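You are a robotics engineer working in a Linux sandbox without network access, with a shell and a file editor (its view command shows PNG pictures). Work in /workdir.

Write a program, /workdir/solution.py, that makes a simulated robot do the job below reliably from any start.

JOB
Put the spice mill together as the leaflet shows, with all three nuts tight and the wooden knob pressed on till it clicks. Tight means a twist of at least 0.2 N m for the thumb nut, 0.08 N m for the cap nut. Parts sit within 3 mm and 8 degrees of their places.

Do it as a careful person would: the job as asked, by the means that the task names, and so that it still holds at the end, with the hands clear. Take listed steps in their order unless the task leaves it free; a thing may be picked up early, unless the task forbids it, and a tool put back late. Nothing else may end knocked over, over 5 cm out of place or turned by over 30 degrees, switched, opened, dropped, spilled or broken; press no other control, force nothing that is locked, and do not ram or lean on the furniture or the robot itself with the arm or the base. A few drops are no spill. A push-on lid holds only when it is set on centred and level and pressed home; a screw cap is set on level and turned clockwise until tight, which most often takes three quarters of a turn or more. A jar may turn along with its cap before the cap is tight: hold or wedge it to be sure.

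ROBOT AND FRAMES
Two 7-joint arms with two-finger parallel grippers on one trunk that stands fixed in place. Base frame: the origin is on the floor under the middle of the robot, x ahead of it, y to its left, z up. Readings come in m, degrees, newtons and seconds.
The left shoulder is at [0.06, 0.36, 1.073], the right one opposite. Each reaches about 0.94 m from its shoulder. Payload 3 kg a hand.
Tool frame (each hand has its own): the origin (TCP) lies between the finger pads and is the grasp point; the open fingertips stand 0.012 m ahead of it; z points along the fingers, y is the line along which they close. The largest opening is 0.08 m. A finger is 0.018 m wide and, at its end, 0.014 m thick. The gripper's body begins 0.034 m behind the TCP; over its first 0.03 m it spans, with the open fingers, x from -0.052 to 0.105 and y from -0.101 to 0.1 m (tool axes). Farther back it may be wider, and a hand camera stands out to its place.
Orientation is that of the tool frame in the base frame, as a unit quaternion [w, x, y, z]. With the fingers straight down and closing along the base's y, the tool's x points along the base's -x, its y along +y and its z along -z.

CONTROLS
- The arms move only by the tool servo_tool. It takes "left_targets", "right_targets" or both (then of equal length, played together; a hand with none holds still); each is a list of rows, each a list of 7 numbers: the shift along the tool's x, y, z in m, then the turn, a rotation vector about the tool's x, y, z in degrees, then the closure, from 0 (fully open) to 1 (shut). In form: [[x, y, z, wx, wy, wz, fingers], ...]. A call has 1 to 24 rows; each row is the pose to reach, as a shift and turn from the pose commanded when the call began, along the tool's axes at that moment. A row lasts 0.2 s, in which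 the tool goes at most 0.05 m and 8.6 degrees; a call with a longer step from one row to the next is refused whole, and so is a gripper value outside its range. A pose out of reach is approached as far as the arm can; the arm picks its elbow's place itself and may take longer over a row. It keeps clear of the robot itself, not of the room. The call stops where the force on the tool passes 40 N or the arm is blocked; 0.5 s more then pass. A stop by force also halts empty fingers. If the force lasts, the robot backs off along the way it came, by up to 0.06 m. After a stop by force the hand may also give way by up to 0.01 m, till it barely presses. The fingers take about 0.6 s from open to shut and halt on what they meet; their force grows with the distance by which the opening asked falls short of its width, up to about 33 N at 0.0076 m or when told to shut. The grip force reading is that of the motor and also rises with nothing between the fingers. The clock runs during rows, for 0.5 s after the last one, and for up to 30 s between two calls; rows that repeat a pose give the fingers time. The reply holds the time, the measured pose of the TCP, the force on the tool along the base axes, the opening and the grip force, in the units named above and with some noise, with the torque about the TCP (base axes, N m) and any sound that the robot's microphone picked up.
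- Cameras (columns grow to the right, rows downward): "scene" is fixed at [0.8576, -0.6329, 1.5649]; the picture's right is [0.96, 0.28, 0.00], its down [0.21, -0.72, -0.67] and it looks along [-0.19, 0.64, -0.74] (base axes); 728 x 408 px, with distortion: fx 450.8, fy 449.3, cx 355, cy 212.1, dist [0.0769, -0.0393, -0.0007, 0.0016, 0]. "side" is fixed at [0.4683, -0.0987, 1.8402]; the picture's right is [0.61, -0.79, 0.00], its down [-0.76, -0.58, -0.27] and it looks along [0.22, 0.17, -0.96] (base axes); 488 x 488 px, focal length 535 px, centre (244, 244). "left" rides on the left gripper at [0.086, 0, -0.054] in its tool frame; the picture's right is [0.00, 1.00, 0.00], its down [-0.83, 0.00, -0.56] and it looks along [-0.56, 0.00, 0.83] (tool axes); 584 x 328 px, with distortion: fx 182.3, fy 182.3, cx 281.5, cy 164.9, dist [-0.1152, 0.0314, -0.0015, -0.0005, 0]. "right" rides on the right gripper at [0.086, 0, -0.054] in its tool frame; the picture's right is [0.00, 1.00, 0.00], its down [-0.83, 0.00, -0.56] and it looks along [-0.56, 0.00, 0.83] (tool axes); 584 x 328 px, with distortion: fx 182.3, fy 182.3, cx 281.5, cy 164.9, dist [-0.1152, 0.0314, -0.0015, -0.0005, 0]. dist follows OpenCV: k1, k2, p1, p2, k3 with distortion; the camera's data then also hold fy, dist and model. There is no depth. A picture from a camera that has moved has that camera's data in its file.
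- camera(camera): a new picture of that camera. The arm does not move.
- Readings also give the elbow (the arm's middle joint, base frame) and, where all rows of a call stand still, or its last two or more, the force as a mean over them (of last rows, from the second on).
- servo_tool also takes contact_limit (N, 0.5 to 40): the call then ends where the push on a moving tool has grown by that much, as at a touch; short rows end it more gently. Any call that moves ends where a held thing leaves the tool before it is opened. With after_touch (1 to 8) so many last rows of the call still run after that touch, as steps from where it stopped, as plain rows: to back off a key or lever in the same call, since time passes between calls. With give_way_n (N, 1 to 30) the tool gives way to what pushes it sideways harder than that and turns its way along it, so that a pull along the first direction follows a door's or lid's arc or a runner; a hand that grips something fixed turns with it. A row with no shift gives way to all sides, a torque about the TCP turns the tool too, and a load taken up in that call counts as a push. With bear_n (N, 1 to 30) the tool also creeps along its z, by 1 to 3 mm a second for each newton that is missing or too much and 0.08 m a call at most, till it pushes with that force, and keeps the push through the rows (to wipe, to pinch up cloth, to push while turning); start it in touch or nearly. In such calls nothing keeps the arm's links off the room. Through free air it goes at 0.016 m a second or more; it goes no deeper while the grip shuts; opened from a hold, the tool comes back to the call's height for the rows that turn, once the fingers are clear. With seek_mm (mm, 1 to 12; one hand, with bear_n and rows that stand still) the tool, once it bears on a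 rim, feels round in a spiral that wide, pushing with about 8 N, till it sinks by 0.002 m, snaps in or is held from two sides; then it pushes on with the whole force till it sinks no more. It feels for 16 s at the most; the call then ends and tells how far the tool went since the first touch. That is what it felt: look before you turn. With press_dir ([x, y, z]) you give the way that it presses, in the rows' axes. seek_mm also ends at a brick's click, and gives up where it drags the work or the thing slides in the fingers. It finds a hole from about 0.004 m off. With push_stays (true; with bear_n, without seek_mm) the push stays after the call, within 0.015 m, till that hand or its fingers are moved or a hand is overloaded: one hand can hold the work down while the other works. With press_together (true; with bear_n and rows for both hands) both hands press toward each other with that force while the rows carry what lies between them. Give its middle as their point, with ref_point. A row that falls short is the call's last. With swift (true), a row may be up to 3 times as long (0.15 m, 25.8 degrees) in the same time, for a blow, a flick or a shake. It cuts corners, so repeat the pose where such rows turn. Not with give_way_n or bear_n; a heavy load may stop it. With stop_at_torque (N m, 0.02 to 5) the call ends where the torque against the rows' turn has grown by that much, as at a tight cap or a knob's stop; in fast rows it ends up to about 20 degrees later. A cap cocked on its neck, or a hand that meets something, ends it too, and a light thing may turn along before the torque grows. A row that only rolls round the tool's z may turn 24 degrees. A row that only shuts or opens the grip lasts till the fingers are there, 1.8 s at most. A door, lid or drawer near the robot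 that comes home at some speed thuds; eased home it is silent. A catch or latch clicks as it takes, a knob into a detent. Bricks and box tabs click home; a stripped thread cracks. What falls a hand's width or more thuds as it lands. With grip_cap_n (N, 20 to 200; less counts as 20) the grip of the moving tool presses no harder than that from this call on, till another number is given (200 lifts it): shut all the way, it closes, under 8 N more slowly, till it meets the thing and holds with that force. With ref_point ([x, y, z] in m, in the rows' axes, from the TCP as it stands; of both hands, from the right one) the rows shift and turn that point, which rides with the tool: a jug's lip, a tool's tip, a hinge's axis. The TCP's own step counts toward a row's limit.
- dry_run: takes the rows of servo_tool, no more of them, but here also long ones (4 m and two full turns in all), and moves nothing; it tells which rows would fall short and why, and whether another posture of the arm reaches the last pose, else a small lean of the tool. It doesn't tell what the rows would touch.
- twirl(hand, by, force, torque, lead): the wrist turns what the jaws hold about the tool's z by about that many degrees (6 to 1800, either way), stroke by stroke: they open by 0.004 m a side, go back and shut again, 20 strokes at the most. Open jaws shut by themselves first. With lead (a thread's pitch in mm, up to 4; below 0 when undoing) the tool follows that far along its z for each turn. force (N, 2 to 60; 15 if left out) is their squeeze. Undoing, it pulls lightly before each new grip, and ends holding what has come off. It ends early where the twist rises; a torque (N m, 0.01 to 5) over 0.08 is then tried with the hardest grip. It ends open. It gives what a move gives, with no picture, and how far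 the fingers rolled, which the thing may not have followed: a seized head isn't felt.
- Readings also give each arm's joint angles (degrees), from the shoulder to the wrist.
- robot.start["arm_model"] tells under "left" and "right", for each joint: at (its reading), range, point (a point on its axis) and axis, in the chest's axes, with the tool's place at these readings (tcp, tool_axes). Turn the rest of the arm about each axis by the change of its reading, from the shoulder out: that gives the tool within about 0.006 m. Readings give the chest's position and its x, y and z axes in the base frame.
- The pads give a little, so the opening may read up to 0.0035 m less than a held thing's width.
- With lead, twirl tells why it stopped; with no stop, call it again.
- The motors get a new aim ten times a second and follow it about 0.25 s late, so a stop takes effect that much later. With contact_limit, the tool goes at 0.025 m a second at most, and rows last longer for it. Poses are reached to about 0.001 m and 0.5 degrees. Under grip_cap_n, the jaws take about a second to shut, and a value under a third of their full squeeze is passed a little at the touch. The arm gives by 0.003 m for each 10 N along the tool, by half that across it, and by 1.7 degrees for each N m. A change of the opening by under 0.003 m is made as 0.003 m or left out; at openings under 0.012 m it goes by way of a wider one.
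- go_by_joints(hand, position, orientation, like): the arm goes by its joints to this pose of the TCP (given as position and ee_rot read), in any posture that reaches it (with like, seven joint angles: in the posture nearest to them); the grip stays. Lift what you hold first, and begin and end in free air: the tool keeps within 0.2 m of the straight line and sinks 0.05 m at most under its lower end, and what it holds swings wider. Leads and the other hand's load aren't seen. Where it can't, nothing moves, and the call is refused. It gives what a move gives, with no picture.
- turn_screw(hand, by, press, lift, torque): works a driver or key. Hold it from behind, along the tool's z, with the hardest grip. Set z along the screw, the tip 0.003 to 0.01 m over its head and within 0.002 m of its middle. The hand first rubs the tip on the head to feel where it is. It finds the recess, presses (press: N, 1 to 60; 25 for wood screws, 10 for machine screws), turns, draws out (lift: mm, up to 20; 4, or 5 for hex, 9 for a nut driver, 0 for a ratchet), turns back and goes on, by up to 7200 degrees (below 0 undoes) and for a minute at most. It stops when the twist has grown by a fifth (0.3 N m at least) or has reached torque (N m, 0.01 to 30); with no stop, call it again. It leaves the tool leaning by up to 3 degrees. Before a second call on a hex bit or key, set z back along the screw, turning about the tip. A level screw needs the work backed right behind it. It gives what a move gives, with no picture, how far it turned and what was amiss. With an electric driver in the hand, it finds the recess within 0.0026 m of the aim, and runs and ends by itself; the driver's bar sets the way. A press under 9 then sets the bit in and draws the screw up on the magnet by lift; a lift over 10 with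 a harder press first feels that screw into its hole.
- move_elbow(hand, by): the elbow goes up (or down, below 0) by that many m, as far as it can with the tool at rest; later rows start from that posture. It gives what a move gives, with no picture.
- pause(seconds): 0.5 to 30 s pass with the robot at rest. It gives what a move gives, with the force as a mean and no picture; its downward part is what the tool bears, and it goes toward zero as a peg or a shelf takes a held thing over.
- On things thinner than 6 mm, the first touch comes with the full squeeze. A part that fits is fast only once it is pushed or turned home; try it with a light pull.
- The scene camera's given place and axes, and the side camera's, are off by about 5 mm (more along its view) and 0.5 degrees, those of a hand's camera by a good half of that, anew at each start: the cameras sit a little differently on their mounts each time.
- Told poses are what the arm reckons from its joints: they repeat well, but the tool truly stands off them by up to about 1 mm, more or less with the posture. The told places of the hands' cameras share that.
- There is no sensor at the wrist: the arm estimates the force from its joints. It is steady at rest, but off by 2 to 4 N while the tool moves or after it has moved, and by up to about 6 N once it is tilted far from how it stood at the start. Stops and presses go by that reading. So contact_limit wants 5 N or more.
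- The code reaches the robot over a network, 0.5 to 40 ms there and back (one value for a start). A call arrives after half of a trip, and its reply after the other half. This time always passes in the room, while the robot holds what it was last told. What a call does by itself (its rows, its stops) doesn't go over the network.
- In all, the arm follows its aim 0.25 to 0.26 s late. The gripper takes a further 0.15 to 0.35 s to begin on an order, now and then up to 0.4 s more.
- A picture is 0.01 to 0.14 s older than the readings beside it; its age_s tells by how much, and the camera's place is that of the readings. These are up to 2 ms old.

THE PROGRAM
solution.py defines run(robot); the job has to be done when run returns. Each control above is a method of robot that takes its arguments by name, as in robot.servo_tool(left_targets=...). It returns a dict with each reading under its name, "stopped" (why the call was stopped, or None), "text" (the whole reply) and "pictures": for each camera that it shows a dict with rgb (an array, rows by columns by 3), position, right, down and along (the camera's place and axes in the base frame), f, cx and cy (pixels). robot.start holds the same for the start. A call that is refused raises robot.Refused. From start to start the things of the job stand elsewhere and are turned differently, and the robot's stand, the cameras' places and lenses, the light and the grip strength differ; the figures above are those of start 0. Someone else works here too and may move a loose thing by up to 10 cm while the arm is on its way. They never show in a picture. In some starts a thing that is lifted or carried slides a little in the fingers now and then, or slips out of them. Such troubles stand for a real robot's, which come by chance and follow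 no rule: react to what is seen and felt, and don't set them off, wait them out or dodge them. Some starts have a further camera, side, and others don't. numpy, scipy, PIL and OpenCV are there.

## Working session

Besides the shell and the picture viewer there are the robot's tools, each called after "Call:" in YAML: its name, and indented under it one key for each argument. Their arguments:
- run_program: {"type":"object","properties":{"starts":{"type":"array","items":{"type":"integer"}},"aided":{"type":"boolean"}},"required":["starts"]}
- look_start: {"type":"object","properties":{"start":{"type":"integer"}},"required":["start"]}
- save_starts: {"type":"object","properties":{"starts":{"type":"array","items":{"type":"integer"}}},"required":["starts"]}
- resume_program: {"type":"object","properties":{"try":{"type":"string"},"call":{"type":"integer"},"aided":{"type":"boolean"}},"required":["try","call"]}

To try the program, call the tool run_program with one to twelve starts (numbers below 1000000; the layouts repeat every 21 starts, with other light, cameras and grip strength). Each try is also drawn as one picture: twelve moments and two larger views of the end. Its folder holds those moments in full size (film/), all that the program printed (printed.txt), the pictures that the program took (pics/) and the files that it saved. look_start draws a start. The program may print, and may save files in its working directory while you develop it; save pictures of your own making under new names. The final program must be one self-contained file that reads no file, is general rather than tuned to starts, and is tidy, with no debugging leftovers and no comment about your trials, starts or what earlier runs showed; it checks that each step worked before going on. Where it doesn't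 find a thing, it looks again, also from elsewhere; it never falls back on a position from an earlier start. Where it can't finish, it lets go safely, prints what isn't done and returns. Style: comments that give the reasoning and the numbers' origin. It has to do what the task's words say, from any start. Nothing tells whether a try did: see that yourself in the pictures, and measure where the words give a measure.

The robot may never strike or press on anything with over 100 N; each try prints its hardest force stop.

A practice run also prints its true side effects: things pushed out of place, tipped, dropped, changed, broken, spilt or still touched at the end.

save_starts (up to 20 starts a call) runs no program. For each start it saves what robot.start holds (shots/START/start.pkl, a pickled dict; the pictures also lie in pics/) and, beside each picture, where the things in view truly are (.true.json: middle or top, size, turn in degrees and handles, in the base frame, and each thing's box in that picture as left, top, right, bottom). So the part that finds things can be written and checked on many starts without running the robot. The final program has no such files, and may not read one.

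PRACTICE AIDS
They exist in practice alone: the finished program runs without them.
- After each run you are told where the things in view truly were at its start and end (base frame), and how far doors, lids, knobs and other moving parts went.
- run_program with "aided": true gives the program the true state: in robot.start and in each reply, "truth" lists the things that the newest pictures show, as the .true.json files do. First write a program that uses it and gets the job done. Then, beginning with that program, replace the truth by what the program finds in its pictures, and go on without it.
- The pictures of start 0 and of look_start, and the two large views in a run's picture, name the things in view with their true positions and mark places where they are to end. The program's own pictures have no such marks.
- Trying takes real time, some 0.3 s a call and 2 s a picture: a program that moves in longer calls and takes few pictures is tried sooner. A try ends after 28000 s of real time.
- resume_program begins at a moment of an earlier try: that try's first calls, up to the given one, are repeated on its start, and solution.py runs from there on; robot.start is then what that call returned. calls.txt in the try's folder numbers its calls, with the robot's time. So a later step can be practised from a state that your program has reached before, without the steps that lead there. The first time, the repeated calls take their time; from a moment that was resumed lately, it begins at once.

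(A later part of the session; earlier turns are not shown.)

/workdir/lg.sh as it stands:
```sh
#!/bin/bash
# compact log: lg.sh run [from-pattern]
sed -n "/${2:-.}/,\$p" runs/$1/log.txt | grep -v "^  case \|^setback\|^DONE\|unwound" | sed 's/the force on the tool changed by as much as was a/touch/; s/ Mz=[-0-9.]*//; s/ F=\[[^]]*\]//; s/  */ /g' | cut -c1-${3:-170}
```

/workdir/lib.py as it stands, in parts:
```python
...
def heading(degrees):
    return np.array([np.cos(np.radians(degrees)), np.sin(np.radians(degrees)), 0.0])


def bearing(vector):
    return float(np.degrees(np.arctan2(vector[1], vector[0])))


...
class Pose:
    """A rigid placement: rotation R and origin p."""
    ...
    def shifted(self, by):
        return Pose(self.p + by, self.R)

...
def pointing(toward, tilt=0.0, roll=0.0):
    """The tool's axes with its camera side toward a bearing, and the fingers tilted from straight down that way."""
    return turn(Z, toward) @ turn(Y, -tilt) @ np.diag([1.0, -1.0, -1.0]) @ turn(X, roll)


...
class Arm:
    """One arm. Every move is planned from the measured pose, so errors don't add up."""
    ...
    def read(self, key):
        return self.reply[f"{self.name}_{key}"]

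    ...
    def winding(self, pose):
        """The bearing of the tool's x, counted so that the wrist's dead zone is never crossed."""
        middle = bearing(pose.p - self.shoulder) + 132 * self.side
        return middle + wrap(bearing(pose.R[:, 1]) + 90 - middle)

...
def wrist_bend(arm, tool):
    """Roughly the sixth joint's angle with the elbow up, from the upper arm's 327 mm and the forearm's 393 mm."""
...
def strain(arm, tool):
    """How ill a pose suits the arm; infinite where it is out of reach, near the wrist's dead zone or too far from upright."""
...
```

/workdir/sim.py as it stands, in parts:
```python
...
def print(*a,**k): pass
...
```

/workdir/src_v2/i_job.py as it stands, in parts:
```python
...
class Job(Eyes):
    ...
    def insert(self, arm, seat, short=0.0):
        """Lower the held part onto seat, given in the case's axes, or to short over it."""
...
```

```bash
cd /workdir && cat src/c_view.py
```

```text
def grown(mask, pixels):
    return cv2.dilate(mask, cv2.getStructuringElement(cv2.MORPH_ELLIPSE, (2 * pixels + 1,) * 2))


class View:
    """One picture with its camera. mount corrects the told place of the camera; tool and width say where the hand was."""

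    def __init__(self, picture, mount=None, tool=None, width=0.0):
        self.rgb = np.asarray(picture["rgb"], np.float32)
        left, _, right = np.linalg.svd(np.c_[picture["right"], picture["down"], picture["along"]])
        self.told = Pose(np.asarray(picture["position"]) * 1000, left @ right)
        self.camera = self.told @ (mount or Pose())
        self.focal = np.array([picture["f"], picture.get("fy", picture["f"])], float)
        self.centre = np.array([picture["cx"], picture["cy"]], float)
        self.dist = np.array(picture.get("dist", np.zeros(5)), float)
        self.tool, self.width = tool, width
        self.smooth = cv2.GaussianBlur(self.rgb, (0, 0), 0.6)

    def project(self, points, camera=None):
        local = (camera or self.camera).inverse()(points)
        x, y = (local[..., i] / np.maximum(local[..., 2], 1.0) for i in (0, 1))
        k1, k2, p1, p2, k3 = self.dist
        r2 = np.minimum(x * x + y * y, 6.0)  # the lens polynomial holds only within the picture
        scale = 1 + r2 * (k1 + r2 * (k2 + r2 * k3))
        bent = np.stack([x * scale + 2 * p1 * x * y + p2 * (r2 + 2 * x * x),
                         y * scale + 2 * p2 * x * y + p1 * (r2 + 2 * y * y)], -1)
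        return bent * self.focal + self.centre

    def shows(self, points, hiding=(), border=4):
        """Which points lie in the picture, clear of the hand and of the (shape, pose) pairs in hiding."""
        pixel = self.project(points)
        ok = (pixel > border).all(-1) & (pixel < np.array(self.rgb.shape[1::-1]) - 1 - border).all(-1)
        if self.tool is not None:
            hiding = [*hiding, *((shape, self.tool @ pose) for shape, pose in hand_pieces(self.width))]
        for shape, pose in hiding:
            local = pose.inverse()
            ok[ok] = ~shape.blocks(local(points[ok]), local(self.camera.p), margin=1.0)
        return ok

    def worth(self, points):
        """Near and steep views tell most about things on the table; 1 is straight down from 300 mm."""
        rays = self.camera.p - points
        return (300 * rays[..., 2] / (rays ** 2).sum(-1)) ** 2

    def silhouette(self, shape, pose):
        mask = np.zeros(self.rgb.shape[:2], np.uint8)
        for corners in shape.corners:
            pixels = np.clip(self.project(pose(corners)), -3000, 3000)
            cv2.fillConvexPoly(mask, cv2.convexHull(np.rint(pixels * 8).astype(np.int32)), 1, shift=3)
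        return mask

    def uncovered(self, hiding):
        """1 where the picture shows neither the hand nor one of the (shape, pose) pairs in hiding."""
        hand = [(shape, self.tool @ pose) for shape, pose in hand_pieces(self.width)]
        return 1 - np.float32(grown(np.max([self.silhouette(*thing) for thing in (*hand, *hiding)], axis=0), 1))

    @cached_property
    def tones(self):
        """Each pixel's hue, saturation and brightness against the table, which is the brightest large surface."""
        least = self.smooth.min(2)
        low, high = np.percentile(least, (70, 95))
        white = np.median(self.smooth[(least >= low) & (least <= high)], axis=0)
        rgb = np.float32(self.smooth * white.mean() / white)
        hsv = cv2.cvtColor(rgb, cv2.COLOR_RGB2HSV)
        # Closing wipes out dark parts, up to 45 pixels wide, and keeps the arms' broad shadows.
        table = cv2.morphologyEx(cv2.medianBlur(np.uint8(np.clip(rgb.min(2), 0, 255)), 9), cv2.MORPH_CLOSE, np.ones((45, 45), np.uint8))
        return hsv[..., 0], hsv[..., 1], rgb.mean(2) / (cv2.blur(np.float32(table), (15, 15)) + 1)

    def colours(self, pixels):
        return np.stack([map_coordinates(self.smooth[..., c], [pixels[..., 1], pixels[..., 0]], order=1, mode="nearest")
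                         for c in range(3)], -1)


class Trace:
    """The edges of a shape as one view should show them, with the picture's contrast across each."""

    STEP = 0.5  # pixels between samples across an edge

    def __init__(self, view, shape, pose, span, hiding=()):
        points, tangents = shape.edges(pose.inverse()(view.camera.p))
        seen = view.shows(pose(points), hiding)
        points, tangents = points[seen], tangents[seen]
        pixels = view.project(pose(points))
        along = view.project(pose(points + tangents)) - pixels
        # An edge that points at the camera has no direction in the picture.
        broad = np.linalg.norm(along, axis=1) * np.linalg.norm(pose(points) - view.camera.p, axis=1) > 0.25 * view.focal[0]
        self.view, self.points, self.pixels, along = view, points[broad], pixels[broad], unit(along[broad])
        self.normals = np.c_[-along[:, 1], along[:, 0]]
        self.offsets = np.arange(-span, span + 0.01, self.STEP)
        across = np.arange(-span - 0.5, span + 0.51, self.STEP)[:, None] * self.normals[:, None]
        colour = sum(view.colours((self.pixels + side * along)[:, None] + across) for side in (-0.9, 0, 0.9)) / 3
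        # Contrast counts relative to brightness, so that edges in the shade weigh as much as lit ones.
        level = colour.mean((1, 2))[:, None] + 40
        self.contrast = np.linalg.norm(colour[:, 2:] - colour[:, :-2], axis=2) / level

    def shift(self, pose, camera=None):
        """How many pixels each edge moves across itself when the shape takes another pose."""
        return ((self.view.project(pose(self.points), camera) - self.pixels) * self.normals).sum(1)

    def support(self, shifts):
        """The summed edge evidence, at most 1 a point, for each row of shifts."""
        index = np.rint((shifts - self.offsets[0]) / self.STEP).astype(int)
        inside = (index >= 0) & (index < len(self.offsets))
        evidence = self.contrast / (self.contrast + 0.12)
        return (evidence[np.arange(len(self.points)), np.clip(index, 0, len(self.offsets) - 1)] * inside).sum(-1)

    def peaks(self, spread):
        """The offset of the likeliest real edge for each point, and a weight that is 0 where there is none."""
        c, rows = self.contrast, np.arange(len(self.points))
        is_peak = (c[:, 1:-1] >= c[:, :-2]) & (c[:, 1:-1] > c[:, 2:])
        merit = is_peak * c[:, 1:-1] * np.exp(-0.5 * (self.offsets[1:-1] / spread) ** 2)
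        best = merit.argmax(1) + 1
        before, top, after = c[rows, best - 1], c[rows, best], c[rows, best + 1]
        found = self.offsets[best] + self.STEP * 0.5 * (before - after) / np.minimum(before - 2 * top + after, -1e-9)
        weight = (merit.max(1) > 0) * np.clip((top - 0.03) / 0.15, 0, 1)
        return np.where(weight > 0, found, 0.0), weight


def displaced(pose, freedoms, amounts):
    """pose moved by amounts along freedoms: ("slide", direction, reach) or ("spin", axis, reach, centre)."""
    moved = pose
    for (kind, axis, _, *centre), amount in zip(freedoms, amounts):
        moved = moved.shifted(axis * amount) if kind == "slide" else moved.turned(axis, amount, *centre)
    return moved


def on_top(reach, yaw_reach=None):
    """The freedoms of a thing that stands upright."""
    return [("slide", X, reach), ("slide", Y, reach)] + ([] if yaw_reach is None else [("spin", Z, yaw_reach)])


def fit(views, shape, pose, freedoms, hiding=()):
    """Fit shape to the edges in views, starting from pose.

    Each freedom is first searched on a grid as far as its reach, then all are refined together.
    Returns the pose and the share of the expected edges that were found within a pixel of it.
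    """
    def linear(traces):
        return [np.stack([t.shift(displaced(pose, freedoms, 0.1 * e)) / 0.1 for e in np.eye(len(freedoms))], 1) for t in traces]

    def trace(span):
        return [t for t in (Trace(v, shape, pose, span, hiding) for v in views) if len(t.points) > 5]

    reach = np.array([f[2] for f in freedoms], float)
    traces = trace(3)
    if traces and reach.any():
        rates = np.max([np.percentile(abs(j), 90, axis=0) for j in linear(traces)], axis=0)
        traces = trace(min(30, int(np.linalg.norm(rates * reach)) + 2))
        # One grid step moves the edges by about a pixel.
        axes = [np.linspace(-r, r, 2 * min(int(np.ceil(r * rate)), 10) + 1) for r, rate in zip(reach, rates)]
        grid = np.array(list(itertools.product(*axes)))
        score = sum(np.concatenate([t.support(part @ j.T) for part in np.array_split(grid, len(grid) // 500 + 1)])
                    for t, j in zip(traces, linear(traces)))
        pose = displaced(pose, freedoms, grid[np.argmax(score)])
    quality = 0.0
    for spread in (1.5, 1.0, 0.8):
        traces = trace(3)
        if not traces:
            return pose, 0.0
        slopes = np.vstack(linear(traces))
        found, weight = (np.concatenate(c) for c in zip(*(t.peaks(spread) for t in traces)))
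        amounts = np.zeros(len(freedoms))
        for _ in range(6):
            w = weight / (1 + ((found - slopes @ amounts) / (0.5 * spread)) ** 2)
            amounts = np.linalg.solve((slopes.T * w) @ slopes + 0.05 * np.eye(len(freedoms)), (slopes.T * w) @ found)
        pose = displaced(pose, freedoms, amounts)
        quality = float(((abs(found - slopes @ amounts) < 1.0) * np.minimum(1, 3 * weight)).mean())
    return pose, quality


def fit_best(view, shape, guesses, freedoms, hiding=()):
    """The best of the fits from several guesses. Faint edges, such as a hexagon's, are matched only from close by."""
    return max((fit([view], shape, guess, freedoms, hiding) for guess in guesses), key=lambda found: found[1])


def fit_mount(views, mount, shape, pose, spreads):
    """Where a hand's camera truly sits, from views of one standing shape; edges are sought within each of spreads in turn.

    Returns the mount (the true camera in the told camera's axes), the shape's pose and the share of edges found.
    """
    for view in views:
        view.camera = view.told @ mount

    def moved(amounts):
        step = Pose(amounts[:3], Rotation.from_rotvec(amounts[3:6], degrees=True).as_matrix())
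        return mount @ step, displaced(pose, on_top(0, 0), amounts[6:])

    for spread in spreads:
        traces = [Trace(view, shape, pose, int(2 * spread) + 2) for view in views]
        traces = [trace for trace in traces if len(trace.points) > 5]
        found, weight = (np.concatenate(c) for c in zip(*(t.peaks(spread) for t in traces)))

        def misses(amounts):
            camera, place = moved(amounts)
            return weight * (np.concatenate([t.shift(place, t.view.told @ camera) for t in traces]) - found)

        best = least_squares(misses, np.zeros(9), loss="cauchy", f_scale=0.5 * spread)
        mount, pose = moved(best.x)
        for view in views:
            view.camera = view.told @ mount
    return mount, pose, float(((abs(best.fun) < 1) * np.minimum(1, 3 * weight)).mean())
```

```bash
cd /workdir && for s in 142 145 138; do echo == $s; ./lg.sh 039_start$s . 290 | grep -v "^ found\|confirm.*q 0.[6-9]" | grep -B8 -A8 "MISHAP.*fell short" | head -40; done
```

```text
== 142
 drawn t=132 p=[690.6 89.9 770.8] w=56.4 g=0.2 [-19.73 7.18 0. ] [-21.53 6.91 0.1 ]
 truth case [753. 72. 740.] tilt 0 | in case [0. 0. 0.] 0
plan drawer at [679. 269.4 740. ] yaw -120.3 lean 0.0: left cost 6.8 tilt 35->35 wind -30->28 goal [695.5 41. 754. ] yaw -62.0 lean 0.0 t=137
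 grasped t=148 p=[675.1 272. 770.3] w=59.7 g=38.1 59
 !! left <genexpr><play<<genexpr><move<follow<go t=154 p=[643.3 107.2 974.2] w=59.7 g=37.9 {'left hand out of reach, approached as far as the arm can': 'row 7 (row 7: joint 5, 6 at its end (1 is at the shoulder); short by 0.006 m and 1.0 degrees)'} [63.7, 40.0, -48.8, 88.3, -162.3, -32.7, 
 unwind t=154 p=[643.3 107.2 974.2] w=59.7 g=37.9 {'left hand out of reach, approached as far as the arm can': 'row 7 (row 7: joint 5, 6 at its end (1 is at the shoulder); short by 0.006 m and 1.0 degrees)'} [-22.3, 47.2, 22.1, 100.3, -140.3, -9.7, -78.8]
 !! left <genexpr><play<<genexpr><move<follow<go t=154 p=[643.3 107.5 974.9] w=59.5 g=38.3 {'left hand out of reach, approached as far as the arm can': 'row 1 (row 1: joint 5, 6 at its end (1 is at the shoulder); short by 0.023 m and 0.0 degrees)'} [63.8, 40.0, -48.9, 88.4, -162.3, -32.7, 
 !! left <genexpr><play<<genexpr><move<follow<go t=155 p=[641.2 103.8 973.5] w=59.5 g=37.6 {'left hand out of reach, approached as far as the arm can': 'row 1 (row 1: joint 5, 6 at its end (1 is at the shoulder); short by 0.02 m and 4.0 degrees)'} [65.4, 41.0, -50.3, 88.3, -162.3, -32.9, 2
MISHAP Mishap('the left arm fell short') ["t=155 p=[641.2 103.8 973.5] w=59.5 g=37.6 {'left hand out of reach, approached as far as the arm can': 'row 1 (row 1: joint 5, 6 at its end (1 is at the shoulder); short by 0.02 m and 4.0 degrees)'}"]
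 truth drawer [646.2 104.1 943. ] tilt 1 | in case [-78.5 -79.3 203. ] -22
 unwind t=167 p=[674.4 271.5 818. ] w=65.5 g=0.2 [-20.4, 43.5, 19.0, 102.2, -133.2, -12.0, -83.7]
#40 survey t=208 cpu=25 {}
 unwind t=232 p=[596.4 273.4 818.1] w=79.6 g=0.0 [-54.7, 44.1, 54.9, 130.9, -135.5, 24.9, -77.3]
 #58 examined drawer 0.30 [649.9 280.5 783.1] yaw 59.1 lean 175.0[err [ 56.8 -17.3 -1.8] tilt 0]
MISHAP Mishap('not found: drawer') ['t=243 p=[659.2 206.8 819. ] w=79.6 g=0.0 ']
 unwind t=279 p=[ 609.7 429.7 1090.9] w=79.6 g=0.1 [77.9, 21.0, -92.5, 114.3, 22.7, 68.2, -133.5]
#63 survey t=296 cpu=59 {}
== 145
 drawn t=130 p=[696. 103. 770.8] w=56.5 g=0.1 [-25.37 9.23 0. ] [-26.64 8.74 0.1 ]
 truth case [760. 87. 740.] tilt 0 | in case [0. 0. 0.] 0
plan drawer at [676.4 232.5 740. ] yaw -89.0 lean 0.0: left cost 4.1 tilt 35->35 wind 1->30 goal [701.8 54.8 754. ] yaw -60.3 lean 0.0 t=136
 grasped t=147 p=[671.4 232.2 770.1] w=59.5 g=36.8 59
 !! left <genexpr><play<<genexpr><move<follow<go t=152 p=[656. 154.6 975.4] w=59.5 g=37.0 {'left hand out of reach, approached as far as the arm can': 'row 4 (row 4: joint 5, 6 at its end (1 is at the shoulder); short by 0.02 m and 3.0 degrees)'} [60.3, 39.7, -49.7, 89.2, -162.6, -33.0, 24
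 unwind t=152 p=[656. 154.6 975.4] w=59.5 g=37.0 {'left hand out of reach, approached as far as the arm can': 'row 4 (row 4: joint 5, 6 at its end (1 is at the shoulder); short by 0.02 m and 3.0 degrees)'} [14.1, 38.8, -8.6, 107.1, -124.0, -0.2, -46.4]
 !! left <genexpr><play<<genexpr><move<follow<go t=153 p=[656. 154.9 976.3] w=59.5 g=37.2 {'left hand out of reach, approached as far as the arm can': 'row 1 (row 1: joint 5, 6 at its end (1 is at the shoulder); short by 0.022 m and 0.0 degrees)'} [60.3, 39.6, -49.7, 89.2, -162.5, -33.1, 2
 !! left <genexpr><play<<genexpr><move<follow<go t=154 p=[654.6 151.3 976. ] w=59.5 g=36.5 {'left hand out of reach, approached as far as the arm can': 'row 1 (row 1: joint 5, 6 at its end (1 is at the shoulder); short by 0.02 m and 3.0 degrees)'} [61.5, 40.1, -50.6, 89.4, -162.7, -32.9, 2
MISHAP Mishap('the left arm fell short') ["t=154 p=[654.6 151.3 976. ] w=59.5 g=36.5 {'left hand out of reach, approached as far as the arm can': 'row 1 (row 1: joint 5, 6 at its end (1 is at the shoulder); short by 0.02 m and 3.0 degrees)'}"]
 truth drawer [659.5 152.7 945. ] tilt 1 | in case [-107.1 -54.2 205. ] -19
 unwind t=164 p=[671.2 231.4 818.5] w=65.5 g=0.0 [27.5, 39.4, -21.3, 102.2, -142.2, -7.9, -20.8]
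#40 survey t=203 cpu=24 {}
 #57 examined drawer 0.61 [623.9 227.9 740. ] yaw -89.3 lean 0.0[err [6.7 0.3 0.5] tilt 0]
plan drawer at [623.9 227.9 740. ] yaw -89.3 lean 0.0: right cost 4.0 tilt 45->45 wind 1->30 goal [702.1 54.2 754. ] yaw -60.4 lean 0.0 t=224
plan drawer at [616.8 227.8 740. ] yaw -89.6 lean 0.0: right cost 4.0 tilt 45->45 wind 0->30 goal [702.1 54.2 754. ] yaw -60.4 lean 0.0 t=247
 grasped t=256 p=[613.2 228. 769.7] w=59.5 g=37.0 59
 #66 sight drawer moved [-1.2 -0.3 0. ] -0.2 q 0.76 | slid [-1.1 -0.3 0.8] q 0.83 w=59.5
== 138
plan cone at [754.2 330.7 740. ] yaw 7.9 lean 0.0: left cost 7.7 tilt 42->42 wind 53->233 goal [705. 235. 740.] yaw -172.1 lean 0.0 t=398
 grasped t=406 p=[750.2 326.1 761. ] w=24.6 g=25.7 25.5
plan cone at [705.2 234.6 740. ] yaw -171.9 lean 0.0: left cost 9.0 tilt 42->42 wind -32->19 goal [757.6 95.8 830. ] yaw -121.4 lean 0.0 t=424
 grasped t=449 p=[699.6 237. 761.1] w=24.6 g=26.3 25.5
 !! left <genexpr><play<<genexpr><move<follow<go t=455 p=[737.3 136.1 996.7] w=24.6 g=26.0 {'left hand out of reach, approached as far as the arm can': 'row 7 (row 7: joint 6 at its end (1 is at the shoulder); short by 0.012 m and 4.0 degrees)'} [49.9, 47.7, -45.5, 70.7, -158.3, -33.4, 16.
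 unwind t=455 p=[737.3 136.1 996.7] w=24.6 g=26.0 {'left hand out of reach, approached as far as the arm can': 'row 7 (row 7: joint 6 at its end (1 is at the shoulder); short by 0.012 m and 4.0 degrees)'} [-32.2, 57.2, 36.9, 97.6, -143.4, -2.0, -87.6]
 !! left <genexpr><play<<genexpr><move<follow<go t=456 p=[ 735.6 136.6 1003.7] w=24.6 g=25.6 {'left hand out of reach, approached as far as the arm can': 'row 1 (row 1: joint 5, 6 at its end (1 is at the shoulder); short by 0.018 m and 0.0 degrees)'} [48.8, 45.7, -42.2, 71.1, -163.5, -32.8
 !! left <genexpr><play<<genexpr><move<follow<go t=457 p=[ 736. 135.9 1003.6] w=24.6 g=25.9 {'left hand out of reach, approached as far as the arm can': 'row 1 (row 1: joint 5, 6 at its end (1 is at the shoulder); short by 0.015 m and 5.0 degrees)'} [48.8, 45.9, -42.3, 70.8, -163.3, -32.9,
MISHAP Mishap('the left arm fell short') ["t=457 p=[ 736. 135.9 1003.6] w=24.6 g=25.9 {'left hand out of reach, approached as far as the arm can': 'row 1 (row 1: joint 5, 6 at its end (1 is at the shoulder); short by 0.015 m and 5.0 degrees)'}"]
 truth cone [742. 136. 982.] tilt 0 | in case [-42. -9.5 242. ] -177
 unwind t=467 p=[699.4 236.9 810. ] w=30.4 g=0.0 [-31.4, 53.3, 36.0, 98.7, -142.9, -3.8, -85.7]
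#113 survey t=507 cpu=85 {}
 #127 examined cone 0.69 [704.2 233.2 740. ] yaw -2.8 lean 0.0[err [-0.8 -0.8 0. ] tilt 0]
plan cone at [704.2 233.2 740. ] yaw -2.8 lean 0.0: right cost 5.2 tilt 50->50 wind 2->4 goal [758.5 96.7 830. ] yaw -1.4 lean 0.0 t=526
 grasped t=552 p=[699.4 233.9 761. ] w=25.4 g=26.2 25.5
 #134 sight cone moved [0.2 0.2 0. ] 4.2 q 0.89 | slid [0.2 0.2 0. ] q 0.89 w=25.4
 insert t=569 p=[752.4 95.3 848.8] w=25.4 g=26.5 cone 3.81 [0. 0. 0.] 0
```

```bash
cd /workdir && cat > t31.py <<'E'
exec(open('lib.py').read())
class A: pass
for name,side,p,wind,tilt in (('142',1,(675,272,770),-30,35),('145',1,(671,232,770),1,35),('138',1,(699,237,761),-32,42)):
    a=A(); a.side=side; a.shoulder=np.array([60.,360*side,1073]); a.winding=lambda pose,a=a:Arm.winding(a,pose)
    t=Pose(p,pointing(wind,tilt))
    aside=np.degrees(np.arcsin(t.R[:, 2] @ heading(bearing(t.p - a.shoulder) + 90 * a.side)))
    print(name,round(wrist_bend(a,t),1),round(aside,1),round(strain(a,t),2),round(wrist_bend(a,t.shifted(Z*200)),1))
E
python3 t31.py; grep -c "fell short'" runs/03[3-9]*/log.txt | grep -v ":0"; grep -h "MISHAP" runs/03[3-79]*/log.txt | sed 's/ \[.*//' | sort | uniq -c | sort -rn | head -40
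```

```text
142 -19.9 -12.3 4.72 2.0
145 -22.0 7.3 2.03 0.0
138 -26.8 -13.9 6.06 -7.8
runs/033_start28/log.txt:2
runs/036_start106/log.txt:1
runs/036_start115/log.txt:1
runs/039_start138/log.txt:1
runs/039_start142/log.txt:1
runs/039_start145/log.txt:1
     49 MISHAP Mishap('forced drop')
     18 MISHAP Mishap('the shaft was not found')
     17 MISHAP Mishap('not found: shaft')
     11 MISHAP Mishap('the bridge is out of reach')
     10 MISHAP Mishap('the left arm was held up on its way, or lost its load')
     10 MISHAP Mishap('the bush could not be taken')
      9 MISHAP Mishap('the fingers did not get the bush')
      8 MISHAP Mishap('the crank could not be moved')
      8 MISHAP Mishap('no hand can get at the cap nut')
      7 MISHAP Mishap('the right arm was held up on its way, or lost its load')
      7 MISHAP Mishap('the fingers did not get down to the hopper')
      5 MISHAP Refused('it found no way there; nothing moved')
      5 MISHAP Mishap('the knob was not found')
      4 MISHAP Mishap('the left arm fell short')
      4 MISHAP Mishap('the cone is not where it was')
      4 MISHAP Mishap('the bridge is not where it was')
      3 MISHAP Mishap('the ring could not be taken')
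      3 MISHAP Mishap('the right arm fell short')
      3 MISHAP Mishap('the hopper could not be taken')
      3 MISHAP Mishap('the fingers did not get down to the bush')
      3 MISHAP Mishap('the drawer is not where it was')
      3 MISHAP Mishap('the crank is not where it was')
      3 MISHAP Mishap('the bush was held up or lost')
      2 MISHAP Refused('the rows must be a list of 1 to 24 entries')
      2 MISHAP Mishap('the shaft could not be taken')
      2 MISHAP Mishap('the knob is not down on its place')
      2 MISHAP Mishap('the hopper is not where it was')
      2 MISHAP Mishap('the bush is not where it was')
      2 MISHAP Mishap('the bridge was held up or lost')
      2 MISHAP Mishap('the bridge could not be drawn nearer')
      2 MISHAP Mishap('not found: second thumb nut')
      2 MISHAP Mishap('not found: ring')
      2 MISHAP Mishap('not found: knob')
      2 MISHAP Mishap('no hand can get at the cone')
      1 MISHAP Mishap('the thumb nut was held up or lost')
      1 MISHAP Mishap('the thumb nut is not where it was')
      1 MISHAP Mishap('the spacer is not where it was')
      1 MISHAP Mishap('the spacer is not down on its place')
      1 MISHAP Mishap('the shaft is not where it was')
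      1 MISHAP Mishap('the shaft is not down on its place')
```

```bash
cd /workdir && grep -c "get down to the hopper" runs/03[3-9]*/log.txt | grep -v ":0"; ./lg.sh 039_start132 . 250 | grep -v "^ found" | grep -B7 -A12 "MISHAP.*hopper" | cut -c1-220; echo; ./lg.sh 039_start138 . 250 | grep -v "^ found [^r]" | grep -B9 -A6 "MISHAP.*ring" | cut -c1-200
```

```text
runs/033_start21/log.txt:12
runs/039_start132/log.txt:2
 insert t=260 p=[770.9 88.9 850.7] w=44.9 g=23.9 touch ring 0.81 [0. 0. 0.] 0
 #69 inspect ring high -1.6 lean 0 q 0.93
 truth ring [776. 89. 824.] tilt 0 | in case [ 0. 0. 84.] -59
plan hopper at [899.9 319.3 740. ] yaw 0.0 lean 0.0: left cost 1.6 tilt 43->43 wind 50->40 goal [777.3 89.6 837. ] yaw -9.6 lean 0.0 t=266
 unwind t=268 p=[652.2 79.3 918.1] w=19.7 g=0.1 [65.5, 31.5, -46.4, 117.9, -74.7, 2.4, -70.1]
 #74 confirm hopper moved [ 1.4 -2.6] 0.0 lean 0 q 0.71
 #75 confirm hopper moved [-0.8 1. ] 0.0 lean 0 q 0.75
MISHAP Mishap('the fingers did not get down to the hopper') ['t=277 p=[871.7 341.1 799.5] w=19.7 g=0.2 touch ']
#77 survey t=316 cpu=33 {}
plan hopper at [899.8 319.4 740. ] yaw 0.0 lean 0.0: left cost 1.6 tilt 43->43 wind 50->40 goal [777. 89.2 837. ] yaw -9.5 lean 0.0 t=316
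 #90 confirm hopper moved [ 0.6 -0.2] 0.0 lean 0 q 0.67
 #91 confirm hopper moved [-0.9 -0.6] 0.0 lean 0 q 0.88
 #92 confirm hopper moved [0.7 0.1] 0.0 lean 0 q 0.82
 grasped t=331 p=[870.6 343.9 779.3] w=4.6 g=24.4 4.0
 #94 sight hopper moved [1.2 1.8 0. ] 0.0 q 0.59 | slid [-0.2 3.2 3.5] q 0.76 w=4.6
 insert t=349 p=[749.8 116.8 876.1] w=4.6 g=24.1 hopper -0.23 [0. 0. 0.] 0
 #98 inspect hopper high -0.4 lean 0 q 0.90
 truth hopper [776. 88. 837.] tilt 0 | in case [ 1. 0. 97.] -5
plan bridge at [ 857.4 -101.3 740. ] yaw 77.4 lean 0.0: None
plan bridge at [ 857.4 -101.3 740. ] yaw 77.4 lean 0.0: None

cwd /workdir/runs/039_start138
#1 survey t=41 cpu=1 {}
mount left [ 0.17 0.38 -3.52] [-0.17 -0.05 -0.1 ] [757.6 95.5 740. ] yaw -81.4 lean 0.0 0.89
mount right [ 0.81 1.13 -1.17] [-0.1 0.02 -0.08] [758.6 96.3 740. ] yaw -81.3 lean 0.0 0.89
 unwind t=110 p=[589.4 330.7 804.8] w=80.0 g=0.0 [-18.4, 28.0, 17.7, 125.5, -163.2, 10.2, -26.5]
 #14 examined ring 0.38 [687.3 324.1 740. ] yaw 0.4 lean 0.0[err [-0.7 0.1 0.7] tilt 0]
 #15 examined ring 0.33 [975. -98.9 762.3] yaw 165.0 lean 90.0[err [ 276.7 -420.2 12.3] tilt 0]
 found ring 0.14 None
MISHAP Mishap('not found: ring') ['t=140 p=[ 916.7 -179.4 803.8] w=80.0 g=0.1 ']
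 unwind t=163 p=[ 608.2 429.6 1089.3] w=80.0 g=0.0 [78.6, 22.0, -93.5, 114.9, 24.1, 68.2, -134.5]
#26 survey t=180 cpu=34 {}
 unwind t=194 p=[581.9 330.3 819.9] w=80.0 g=0.1 [-62.2, 41.4, 55.4, 134.0, -137.2, 23.7, -74.2]
 #43 examined ring 0.37 [683.9 318.3 740. ] yaw 30.7 lean 0.0[err [-4.1 -5.7 0.7] tilt 0]
 #44 examined ring 0.17 [730.1 18.9 762.3] yaw -81.8 lean 90.0[err [ 43.6 -315.6 12.3] tilt 0]
 #45 examined ring 0.36 [959.5 -93.5 740. ] yaw -7.8 lean 0.0[err [ 271.5 -417.5 0.7] tilt 0]
 found ring 0.21 None
MISHAP Mishap('not found: ring') ['t=240 p=[ 920. -185.5 818.5] w=80.0 g=0.0 ']
#48 survey t=276 cpu=55 {}
 #63 examined ring 0.63 [687.3 323.8 740. ] yaw 31.7 lean 0.0[err [-0.7 -0.2 0.7] tilt 0]
 found ring 0.12 [687.3 323.8 740. ] yaw 31.7 lean 0.0[err 0.8 -0d tilt 0]
 truth case [758. 96. 740.] tilt 0 | in case [0. 0. 0.] 0
plan drawer at [651.5 250.2 740. ] yaw -93.3 lean 0.0: right cost 3.1 tilt 45->45 wind -3->9 goal [692.4 85.7 754. ] yaw -81.4 lean 0.0 t=293
 #67 confirm drawer moved [2.1 1.8] 0.1 lean 0 q 0.71
```

```bash
cd /workdir && ./lg.sh 039_start139 . 250 | grep -v "^ found" | grep -B9 -A9 "MISHAP.*spacer" | cut -c1-200; echo; ./lg.sh 039_start145 . 250 | grep -v "^ found" | grep -B9 -A32 "MISHAP.*knob" | cut -c1-200
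```

```text
 truth second thumb nut [808. 105. 890.] tilt 0 | in case [-50.5 -0.8 150. ] 75
plan spacer at [ 677.3 -155.6 740. ] yaw -10.4 lean 0.0: right cost 0.4 tilt 35->35 wind -20->13 goal [784.2 60.7 900. ] yaw 22.6 lean 0.0 t=1064
 #181 confirm spacer moved [-1.4 1.1] 0.0 lean 0 q 0.87
 #182 confirm spacer moved [ 0.1 -0.3] 0.0 lean 0 q 0.89
 #183 confirm spacer moved [ 0. -0.2] 0.0 lean 0 q 0.92
 grasped t=1081 p=[ 676.1 -155.3 756.9] w=26.6 g=42.0 27.8
 #185 sight spacer moved [-0.2 -0.3 0. ] 0.0 q 0.87 | slid [ 0. -0.3 0.5] q 0.85 w=26.6
 insert t=1097 p=[785.7 60.7 916.9] w=26.6 g=42.2 spacer 0.0 [0. 0. 0.] 0
 #189 inspect spacer high 0.4 lean 0 q 0.35
MISHAP Mishap('the spacer is not down on its place') ['t=1103 p=[662.3 48.8 967.5] w=32.6 g=0.0 ']
#191 survey t=1141 cpu=79 {}
 #199 inspect spacer high 1.5 lean 0 q 1.00
 truth spacer [785. 61. 900.] tilt 0 | in case [ -0.9 -0.5 160. ] 48
plan crank at [640. 50.1 740. ] yaw -100.4 lean 0.0: left cost 2.9 tilt 10->10 wind 50->33 goal [784.8 61.3 912. ] yaw -116.9 lean 0.0 t=1147
 #202 confirm crank moved [-0.5 0.3] 0.1 lean 0 q 0.84
 #203 confirm crank moved [-0.2 -1.3] -0.1 lean 0 q 0.88
 #204 confirm crank moved [-0.1 -0. ] 0.1 lean 0 q 0.88
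 grasped t=1158 p=[638.8 49.3 756.8] w=22.4 g=42.1 23.4
 #206 sight crank moved [ 0. -1.1 0. ] -1.6 q 0.79 | slid [ 1.5 -0.2 1.7] q 0.84 w=22.4

 insert t=1693 p=[799.1 12.5 961. ] w=24.4 g=37.3 touch knob 5.9 [2.34 1.35 0. ] 0
 insert t=1699 p=[798.6 13.1 960.8] w=24.4 g=37.1 touch knob 5.7 [1.74 2.07 0. ] 0
 insert t=1704 p=[798.1 14.8 960.8] w=24.4 g=37.0 touch knob 5.7 [0.92 2.54 0. ] 0
 insert t=1710 p=[797.2 14.7 960.6] w=24.4 g=37.1 touch knob 5.5 [0. 2.7 0. ] 0
 insert t=1715 p=[796.3 14.6 960.7] w=24.4 g=36.8 touch knob 5.6 [-0.92 2.54 0. ] 0
 insert t=1720 p=[794.9 14. 947.9] w=24.4 g=37.0 knob -7.2 [-1.74 2.07 0. ] 0
 !! left fingers<release<mount<attempt<run<run t=1721 p=[794.8 13.9 947.8] w=30.4 g=0.0 {'heard': 'thud'} [9.5, 44.9, 19.1, 83.7, -45.8, 23.6, -135.6]
 #310 confirm crank moved [ 2.4 -3.2] 11.0 lean 3 q 0.79
 #311 inspect knob high 4.9 lean 0 q 0.36
MISHAP Mishap('the knob is not down on its place') ['t=1726 p=[634.4 80. 989.6] w=30.4 g=0.1 ']
#313 survey t=1766 cpu=100 {'knob': (814, -203, 732, 79)}
 #316 examined knob 0.89 [ 827.2 -212.2 749.4] yaw 146.0 lean 81.0[err [-0.7 0.2 0. ] tilt 79]
plan knob at [ 827.2 -212.2 749.4] yaw 146.0 lean 81.0: None
plan knob at [ 827.2 -212.2 749.4] yaw 146.0 lean 81.0: right cost 5.5 tilt 50->30 wind -34->-90 goal [ 810. -215.3 740.2] yaw 90.0 lean 1.0 t=1779
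 unwind t=1784 p=[ 793.2 -263. 820. ] w=42.0 g=0.1 [-3.2, 48.9, 3.9, 97.7, -56.3, -6.4, -135.5]
 #322 confirm knob moved [-0.2 -0.1] 0.2 lean 81 q 0.90
 #323 confirm knob moved [0. 0.1] -0.6 lean 81 q 0.87
 #324 confirm knob moved [ 0.2 -0.4] 0.0 lean 81 q 0.83
 grasped t=1800 p=[ 803.7 -196. 756.2] w=24.8 g=37.2 25.8
 unwind t=1821 p=[ 707.2 -236. 819.8] w=80.0 g=0.1 [-3.6, 40.8, 8.0, 101.4, -127.6, -1.2, -62.3]
 #328 examined knob 0.88 [ 810.2 -215.8 740. ] yaw 0.0 lean 0.0[err [-0.8 0.2 0. ] tilt 0]
plan knob at [ 810.2 -215.8 740. ] yaw 0.0 lean 0.0: right cost 0.4 tilt 35->35 wind -20->8 goal [813.5 17.5 917. ] yaw 28.1 lean 0.0 t=1831
 unwind t=1836 p=[ 791.3 -277.1 818.9] w=42.0 g=0.1 [-0.4, 47.3, 3.0, 103.6, -26.2, -8.9, -163.1]
 #332 confirm knob moved [-0.1 0.1] 0.0 lean 0 q 0.91
 #333 confirm knob moved [ 0.2 -0.1] 0.0 lean 0 q 0.93
 #334 confirm knob moved [-0.2 -0.3] 0.0 lean 0 q 0.87
 grasped t=1848 p=[ 809.9 -215.5 772.9] w=24.6 g=37.8 25.8
 #336 sight knob moved [0.2 0.2 0. ] 0.0 q 0.79 | slid [0.7 0.3 1.4] q 0.81 w=24.6
 #338 confirm crank moved [-1.5 1.9] -0.9 lean 1 q 0.94
 insert t=1865 p=[811.7 16.7 950.1] w=24.6 g=36.5 touch knob -4.8 [0. 0. 0.] 0
 #341 confirm crank moved [-0.1 0.1] 0.3 lean 1 q 0.89
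 #342 inspect knob high -1.5 lean 0 q 0.91
 truth knob [811. 18. 920.] tilt 2 | in case [ 85.3 9.7 180. ] 60
 #345 confirm crank moved [-0.1 0.2] -0.8 lean 0 q 0.95
 press t=1883 p=[818.8 13.7 961.5] w=0.0 g=28.9 touch {'heard': 'snap'} [ 5.38 -6.06 -13.18]
 truth knob [809. 19. 920.] tilt 1 | in case [ 83.4 8.4 180. ] 59
 #349 confirm crank moved [-0.8 1.1] -0.2 lean 0 q 0.91
 aim t=1889 p=[637.1 70.4 980.4] w=0.0 g=29.0 -6.77 0.08
 #352 confirm crank moved [-0.3 0.5] 0.4 lean 1 q 0.90
 aim -7.22
 aimed t=1905 p=[800.4 13.6 953. ] w=24.6 g=37.1 
 #356 confirm crank moved [-0.1 0.2] 0.3 lean 1 q 0.80
```

```bash
cd /workdir && ./lg.sh 039_start145 "plan knob" 250 | head -42 | cut -c1-130; grep -h "insert.*knob" runs/03[3-9]*/log.txt | sed 's/.* knob //' | awk '{print $1}' | sort -n | awk '{a[int($1)]++} END{for(k in a) print k, a[k]}' | sort -n | tr '\n' ';'; echo; for f in runs/03[3-9]*/log.txt; do n=$(grep -c "insert.*knob" $f); [ $n -gt 1 ] && echo $f $n; done
```

```text
plan knob at [ 590.7 -236.9 740. ] yaw 0.0 lean 0.0: left cost 0.4 tilt 35->35 wind -10->-10 goal [802.5 12. 917. ] yaw 0.1 lean 0
 #277 confirm knob moved [-0.3 0.3] 0.0 lean 0 q 0.91
 #278 confirm knob moved [0.2 0.1] 0.0 lean 0 q 0.81
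 #279 confirm knob moved [-0.2 0. ] 0.0 lean 0 q 0.73
 grasped t=1570 p=[ 590.3 -235.7 773.1] w=24.4 g=36.6 25.8
 #281 sight knob moved [ 0.2 -0.2 0. ] 0.0 q 0.77 | slid [ 0.6 -0.3 0.8] q 0.78 w=24.4
 #283 confirm crank moved [-0.7 1.2] -3.2 lean 11 q 0.78
 insert t=1586 p=[796.6 11.4 961. ] w=24.4 g=36.9 touch knob 5.9 [0. 0. 0.] 0
 insert t=1592 p=[797.5 11.9 960.9] w=24.4 g=37.4 touch knob 5.8 [0.78 0.45 0. ] 0
 insert t=1598 p=[796.5 12.9 961. ] w=24.4 g=36.9 touch knob 5.9 [0. 0.9 0. ] 0
 insert t=1604 p=[796.6 12. 960.8] w=24.4 g=37.0 touch knob 5.7 [-0.78 0.45 0. ] 0
 insert t=1608 p=[796.1 11.2 961. ] w=24.4 g=37.0 touch knob 5.9 [-0.78 -0.45 0. ] 0
 insert t=1614 p=[796.7 11.3 960.9] w=24.4 g=37.2 touch knob 5.8 [-0. -0.9 0. ] 0
 insert t=1619 p=[797.7 11.1 960.9] w=24.4 g=37.1 touch knob 5.8 [ 0.78 -0.45 0. ] 0
 insert t=1624 p=[798.8 13. 960.9] w=24.4 g=37.0 touch knob 5.8 [1.56 0.9 0. ] 0
 insert t=1629 p=[798.1 13.7 960.8] w=24.4 g=37.1 touch knob 5.7 [0.9 1.56 0. ] 0
 insert t=1635 p=[797.3 14. 960.9] w=24.4 g=36.5 touch knob 5.8 [0. 1.8 0. ] 0
 insert t=1641 p=[796.6 13.7 960.8] w=24.4 g=35.8 touch knob 5.7 [-0.9 1.56 0. ] 0
 insert t=1647 p=[795.6 13.2 960.9] w=24.4 g=37.4 touch knob 5.8 [-1.56 0.9 0. ] 0
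 insert t=1652 p=[795.5 11.9 960.7] w=24.4 g=37.1 touch knob 5.6 [-1.8 0. 0. ] 0
 insert t=1658 p=[795.5 10.6 960.8] w=24.4 g=36.3 touch knob 5.7 [-1.56 -0.9 0. ] 0
 insert t=1664 p=[796. 10. 960.8] w=24.4 g=37.2 touch knob 5.7 [-0.9 -1.56 0. ] 0
 insert t=1670 p=[797.3 10.2 960.7] w=24.4 g=36.4 touch knob 5.6 [-0. -1.8 0. ] 0
 insert t=1676 p=[798.3 10.2 960.8] w=24.4 g=36.7 touch knob 5.7 [ 0.9 -1.56 0. ] 0
 insert t=1681 p=[798.9 10.8 960.9] w=24.4 g=36.5 touch knob 5.8 [ 1.56 -0.9 0. ] 0
 insert t=1687 p=[799. 12.2 960.7] w=24.4 g=36.9 touch knob 5.6 [ 1.8 -0. 0. ] 0
 insert t=1693 p=[799.1 12.5 961. ] w=24.4 g=37.3 touch knob 5.9 [2.34 1.35 0. ] 0
 insert t=1699 p=[798.6 13.1 960.8] w=24.4 g=37.1 touch knob 5.7 [1.74 2.07 0. ] 0
 insert t=1704 p=[798.1 14.8 960.8] w=24.4 g=37.0 touch knob 5.7 [0.92 2.54 0. ] 0
 insert t=1710 p=[797.2 14.7 960.6] w=24.4 g=37.1 touch knob 5.5 [0. 2.7 0. ] 0
 insert t=1715 p=[796.3 14.6 960.7] w=24.4 g=36.8 touch knob 5.6 [-0.92 2.54 0. ] 0
 insert t=1720 p=[794.9 14. 947.9] w=24.4 g=37.0 knob -7.2 [-1.74 2.07 0. ] 0
 !! left fingers<release<mount<attempt<run<run t=1721 p=[794.8 13.9 947.8] w=30.4 g=0.0 {'heard': 'thud'} [9.5, 44.9, 19.1, 83.7, 
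 #310 confirm crank moved [ 2.4 -3.2] 11.0 lean 3 q 0.79
 #311 inspect knob high 4.9 lean 0 q 0.36
MISHAP Mishap('the knob is not down on its place') ['t=1726 p=[634.4 80. 989.6] w=30.4 g=0.1 ']
#313 survey t=1766 cpu=100 {'knob': (814, -203, 732, 79)}
 found case 0.76 [759.2 87.6 740. ] yaw -60.3 lean 0.0[err 1.0 -0d tilt 0]
 found holder 0.89 [829.4 223.1 740. ] yaw 2.0 lean 0.0[err 1.3 0d tilt 0]
 #316 examined knob 0.89 [ 827.2 -212.2 749.4] yaw 146.0 lean 81.0[err [-0.7 0.2 0. ] tilt 79]
 found knob 0.45 [ 827.2 -212.2 749.4] yaw 146.0 lean 81.0[err 16.1 0d tilt 79]
plan knob at [ 827.2 -212.2 749.4] yaw 146.0 lean 81.0: None
-7 1;-6 2;-5 11;-4 19;0 3;4 2;5 62;6 3;8 7;
runs/033_start40/log.txt 17
runs/035_start79/log.txt 8
runs/039_start131/log.txt 8
runs/039_start138/log.txt 18
runs/039_start139/log.txt 2
runs/039_start144/log.txt 2
runs/039_start145/log.txt 26
runs/039_start146/log.txt 2
```

```bash
cd /workdir && for f in runs/03[3-9]*/log.txt; do grep -A3 "sight knob" $f | grep "confirm crank" | sed "s/^/$(basename $(dirname $f)) n=$(grep -c 'insert.*knob' $f)/"; done | sed 's/  */ /g'; cat sv.py
```

```text
033_start27 n=1 #284 confirm crank moved [-0. 0.8] -0.9 lean 3 q 0.85
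033_start28 n=1 #322 confirm crank moved [0. 0.2] -0.4 lean 6 q 0.95
033_start34 n=1 #265 confirm crank moved [-0. -0.] -0.3 lean 2 q 0.81
033_start37 n=1 #279 confirm crank moved [ 0.9 -1.6] 0.1 lean 4 q 0.73
033_start40 n=17 #309 confirm crank moved [-0.7 1.3] -2.4 lean 8 q 0.79
033_start41 n=1 #360 confirm crank moved [-0.3 -1.6] -0.7 lean 4 q 0.92
034_start49 n=1 #303 confirm crank moved [-0. -0.9] -1.3 lean 9 q 0.76
034_start52 n=1 #252 confirm crank moved [ 0. -0.2] -1.4 lean 6 q 0.93
034_start55 n=1 #285 confirm crank moved [-0. -0.] -0.1 lean 1 q 0.72
034_start57 n=1 #296 confirm crank moved [ 0.2 -0.2] 0.4 lean 0 q 0.76
034_start59 n=1 #246 confirm crank moved [-0.2 -0.7] -0.9 lean 2 q 0.83
034_start60 n=1 #263 confirm crank moved [0. 0.1] -0.3 lean 5 q 0.75
034_start61 n=1 #275 confirm crank moved [ 0. -0.] 0.2 lean 2 q 0.88
034_start62 n=1 #280 confirm crank moved [0. 0.2] 0.2 lean 1 q 0.85
035_start64 n=1 #313 confirm crank moved [0. 0.5] -1.2 lean 6 q 0.73
035_start66 n=1 #276 confirm crank moved [0.3 1.1] 0.4 lean 0 q 0.55
035_start68 n=1 #303 confirm crank moved [-0.3 0.7] -1.8 lean 1 q 0.85
035_start70 n=1 #243 confirm crank moved [-0. -0.3] -0.8 lean 5 q 0.84
035_start71 n=1 #233 confirm crank moved [-0.1 -0.6] -1.0 lean 1 q 0.83
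035_start75 n=1 #231 confirm crank moved [ 0. -0.2] 0.3 lean 1 q 0.78
035_start76 n=1 #256 confirm crank moved [0.4 0.8] -0.6 lean 0 q 0.69
035_start79 n=8 #299 confirm crank moved [-0.8 1.4] -2.5 lean 10 q 0.97
035_start81 n=1 #256 confirm crank moved [-0. -0.1] 0.2 lean 3 q 0.73
035_start83 n=1 #277 confirm crank moved [0. 0.1] -1.0 lean 5 q 0.85
039_start130 n=1 #249 confirm crank moved [-0.1 0.4] -0.9 lean 1 q 0.65
039_start131 n=8 #276 confirm crank moved [-0.7 1.3] -3.1 lean 11 q 0.97
039_start132 n=1 #256 confirm crank moved [ 0. -0.5] -1.7 lean 10 q 0.78
039_start133 n=1 #260 confirm crank moved [0. 0.] -0.6 lean 6 q 0.81
039_start137 n=1 #246 confirm crank moved [0. 0.2] -0.6 lean 3 q 0.67
039_start138 n=18 #310 confirm crank moved [ 0. -0.2] -2.0 lean 11 q 0.68
039_start139 n=2 #273 confirm crank moved [0.1 0.2] 0.4 lean 3 q 0.62
039_start142 n=1 #304 confirm crank moved [-0.1 0.2] -0.0 lean 1 q 0.82
039_start144 n=2 #264 confirm crank moved [0. 0.2] 0.1 lean 2 q 0.69
039_start145 n=26 #283 confirm crank moved [-0.7 1.2] -3.2 lean 11 q 0.78
039_start145 n=26 #338 confirm crank moved [-1.5 1.9] -0.9 lean 1 q 0.94
039_start146 n=2 #266 confirm crank moved [-0.3 -1.4] -2.0 lean 11 q 0.73
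"""sv.py out.png file...: overlay saved single views, cropped round the part"""
import sys
exec(open('lib.py').read()); exec(open('dv.py').read().split('import builtins')[0])
P=make_parts(); tiles=[]
for f in sys.argv[2:]:
    v=loadv(f); m=getattr(v,'meta',None)
    items=[(P[m[0]].shape,Pose(m[1],m[2]))] if m and len(m)>2 else []
    overlay(v,items,'/tmp/o',4); im=cv2.imread('/tmp/o.png')
    c=v.project(items[0][1](items[0][0].middle))*4 if items else np.array(im.shape[1::-1])/2
    x,y=np.clip(c.astype(int),[350,280],[im.shape[1]-350,im.shape[0]-280])
    t=im[y-280:y+280,x-350:x+350].copy(); cv2.putText(t,f[-40:],(5,20),0,0.6,(255,0,0),2); tiles.append(t)
while len(tiles)%2: tiles.append(tiles[0]*0)
cv2.imwrite(sys.argv[1],np.vstack([np.hstack(tiles[i:i+2]) for i in range(0,len(tiles),2)]))
```

```bash
cd /workdir && python3 sv.py o.png runs/039_start145/v283_confirm_crank.pkl runs/039_start138/v310_confirm_crank.pkl runs/039_start131/v276_confirm_crank.pkl runs/039_start142/v304_confirm_crank.pkl
```

```text
(no output)
```

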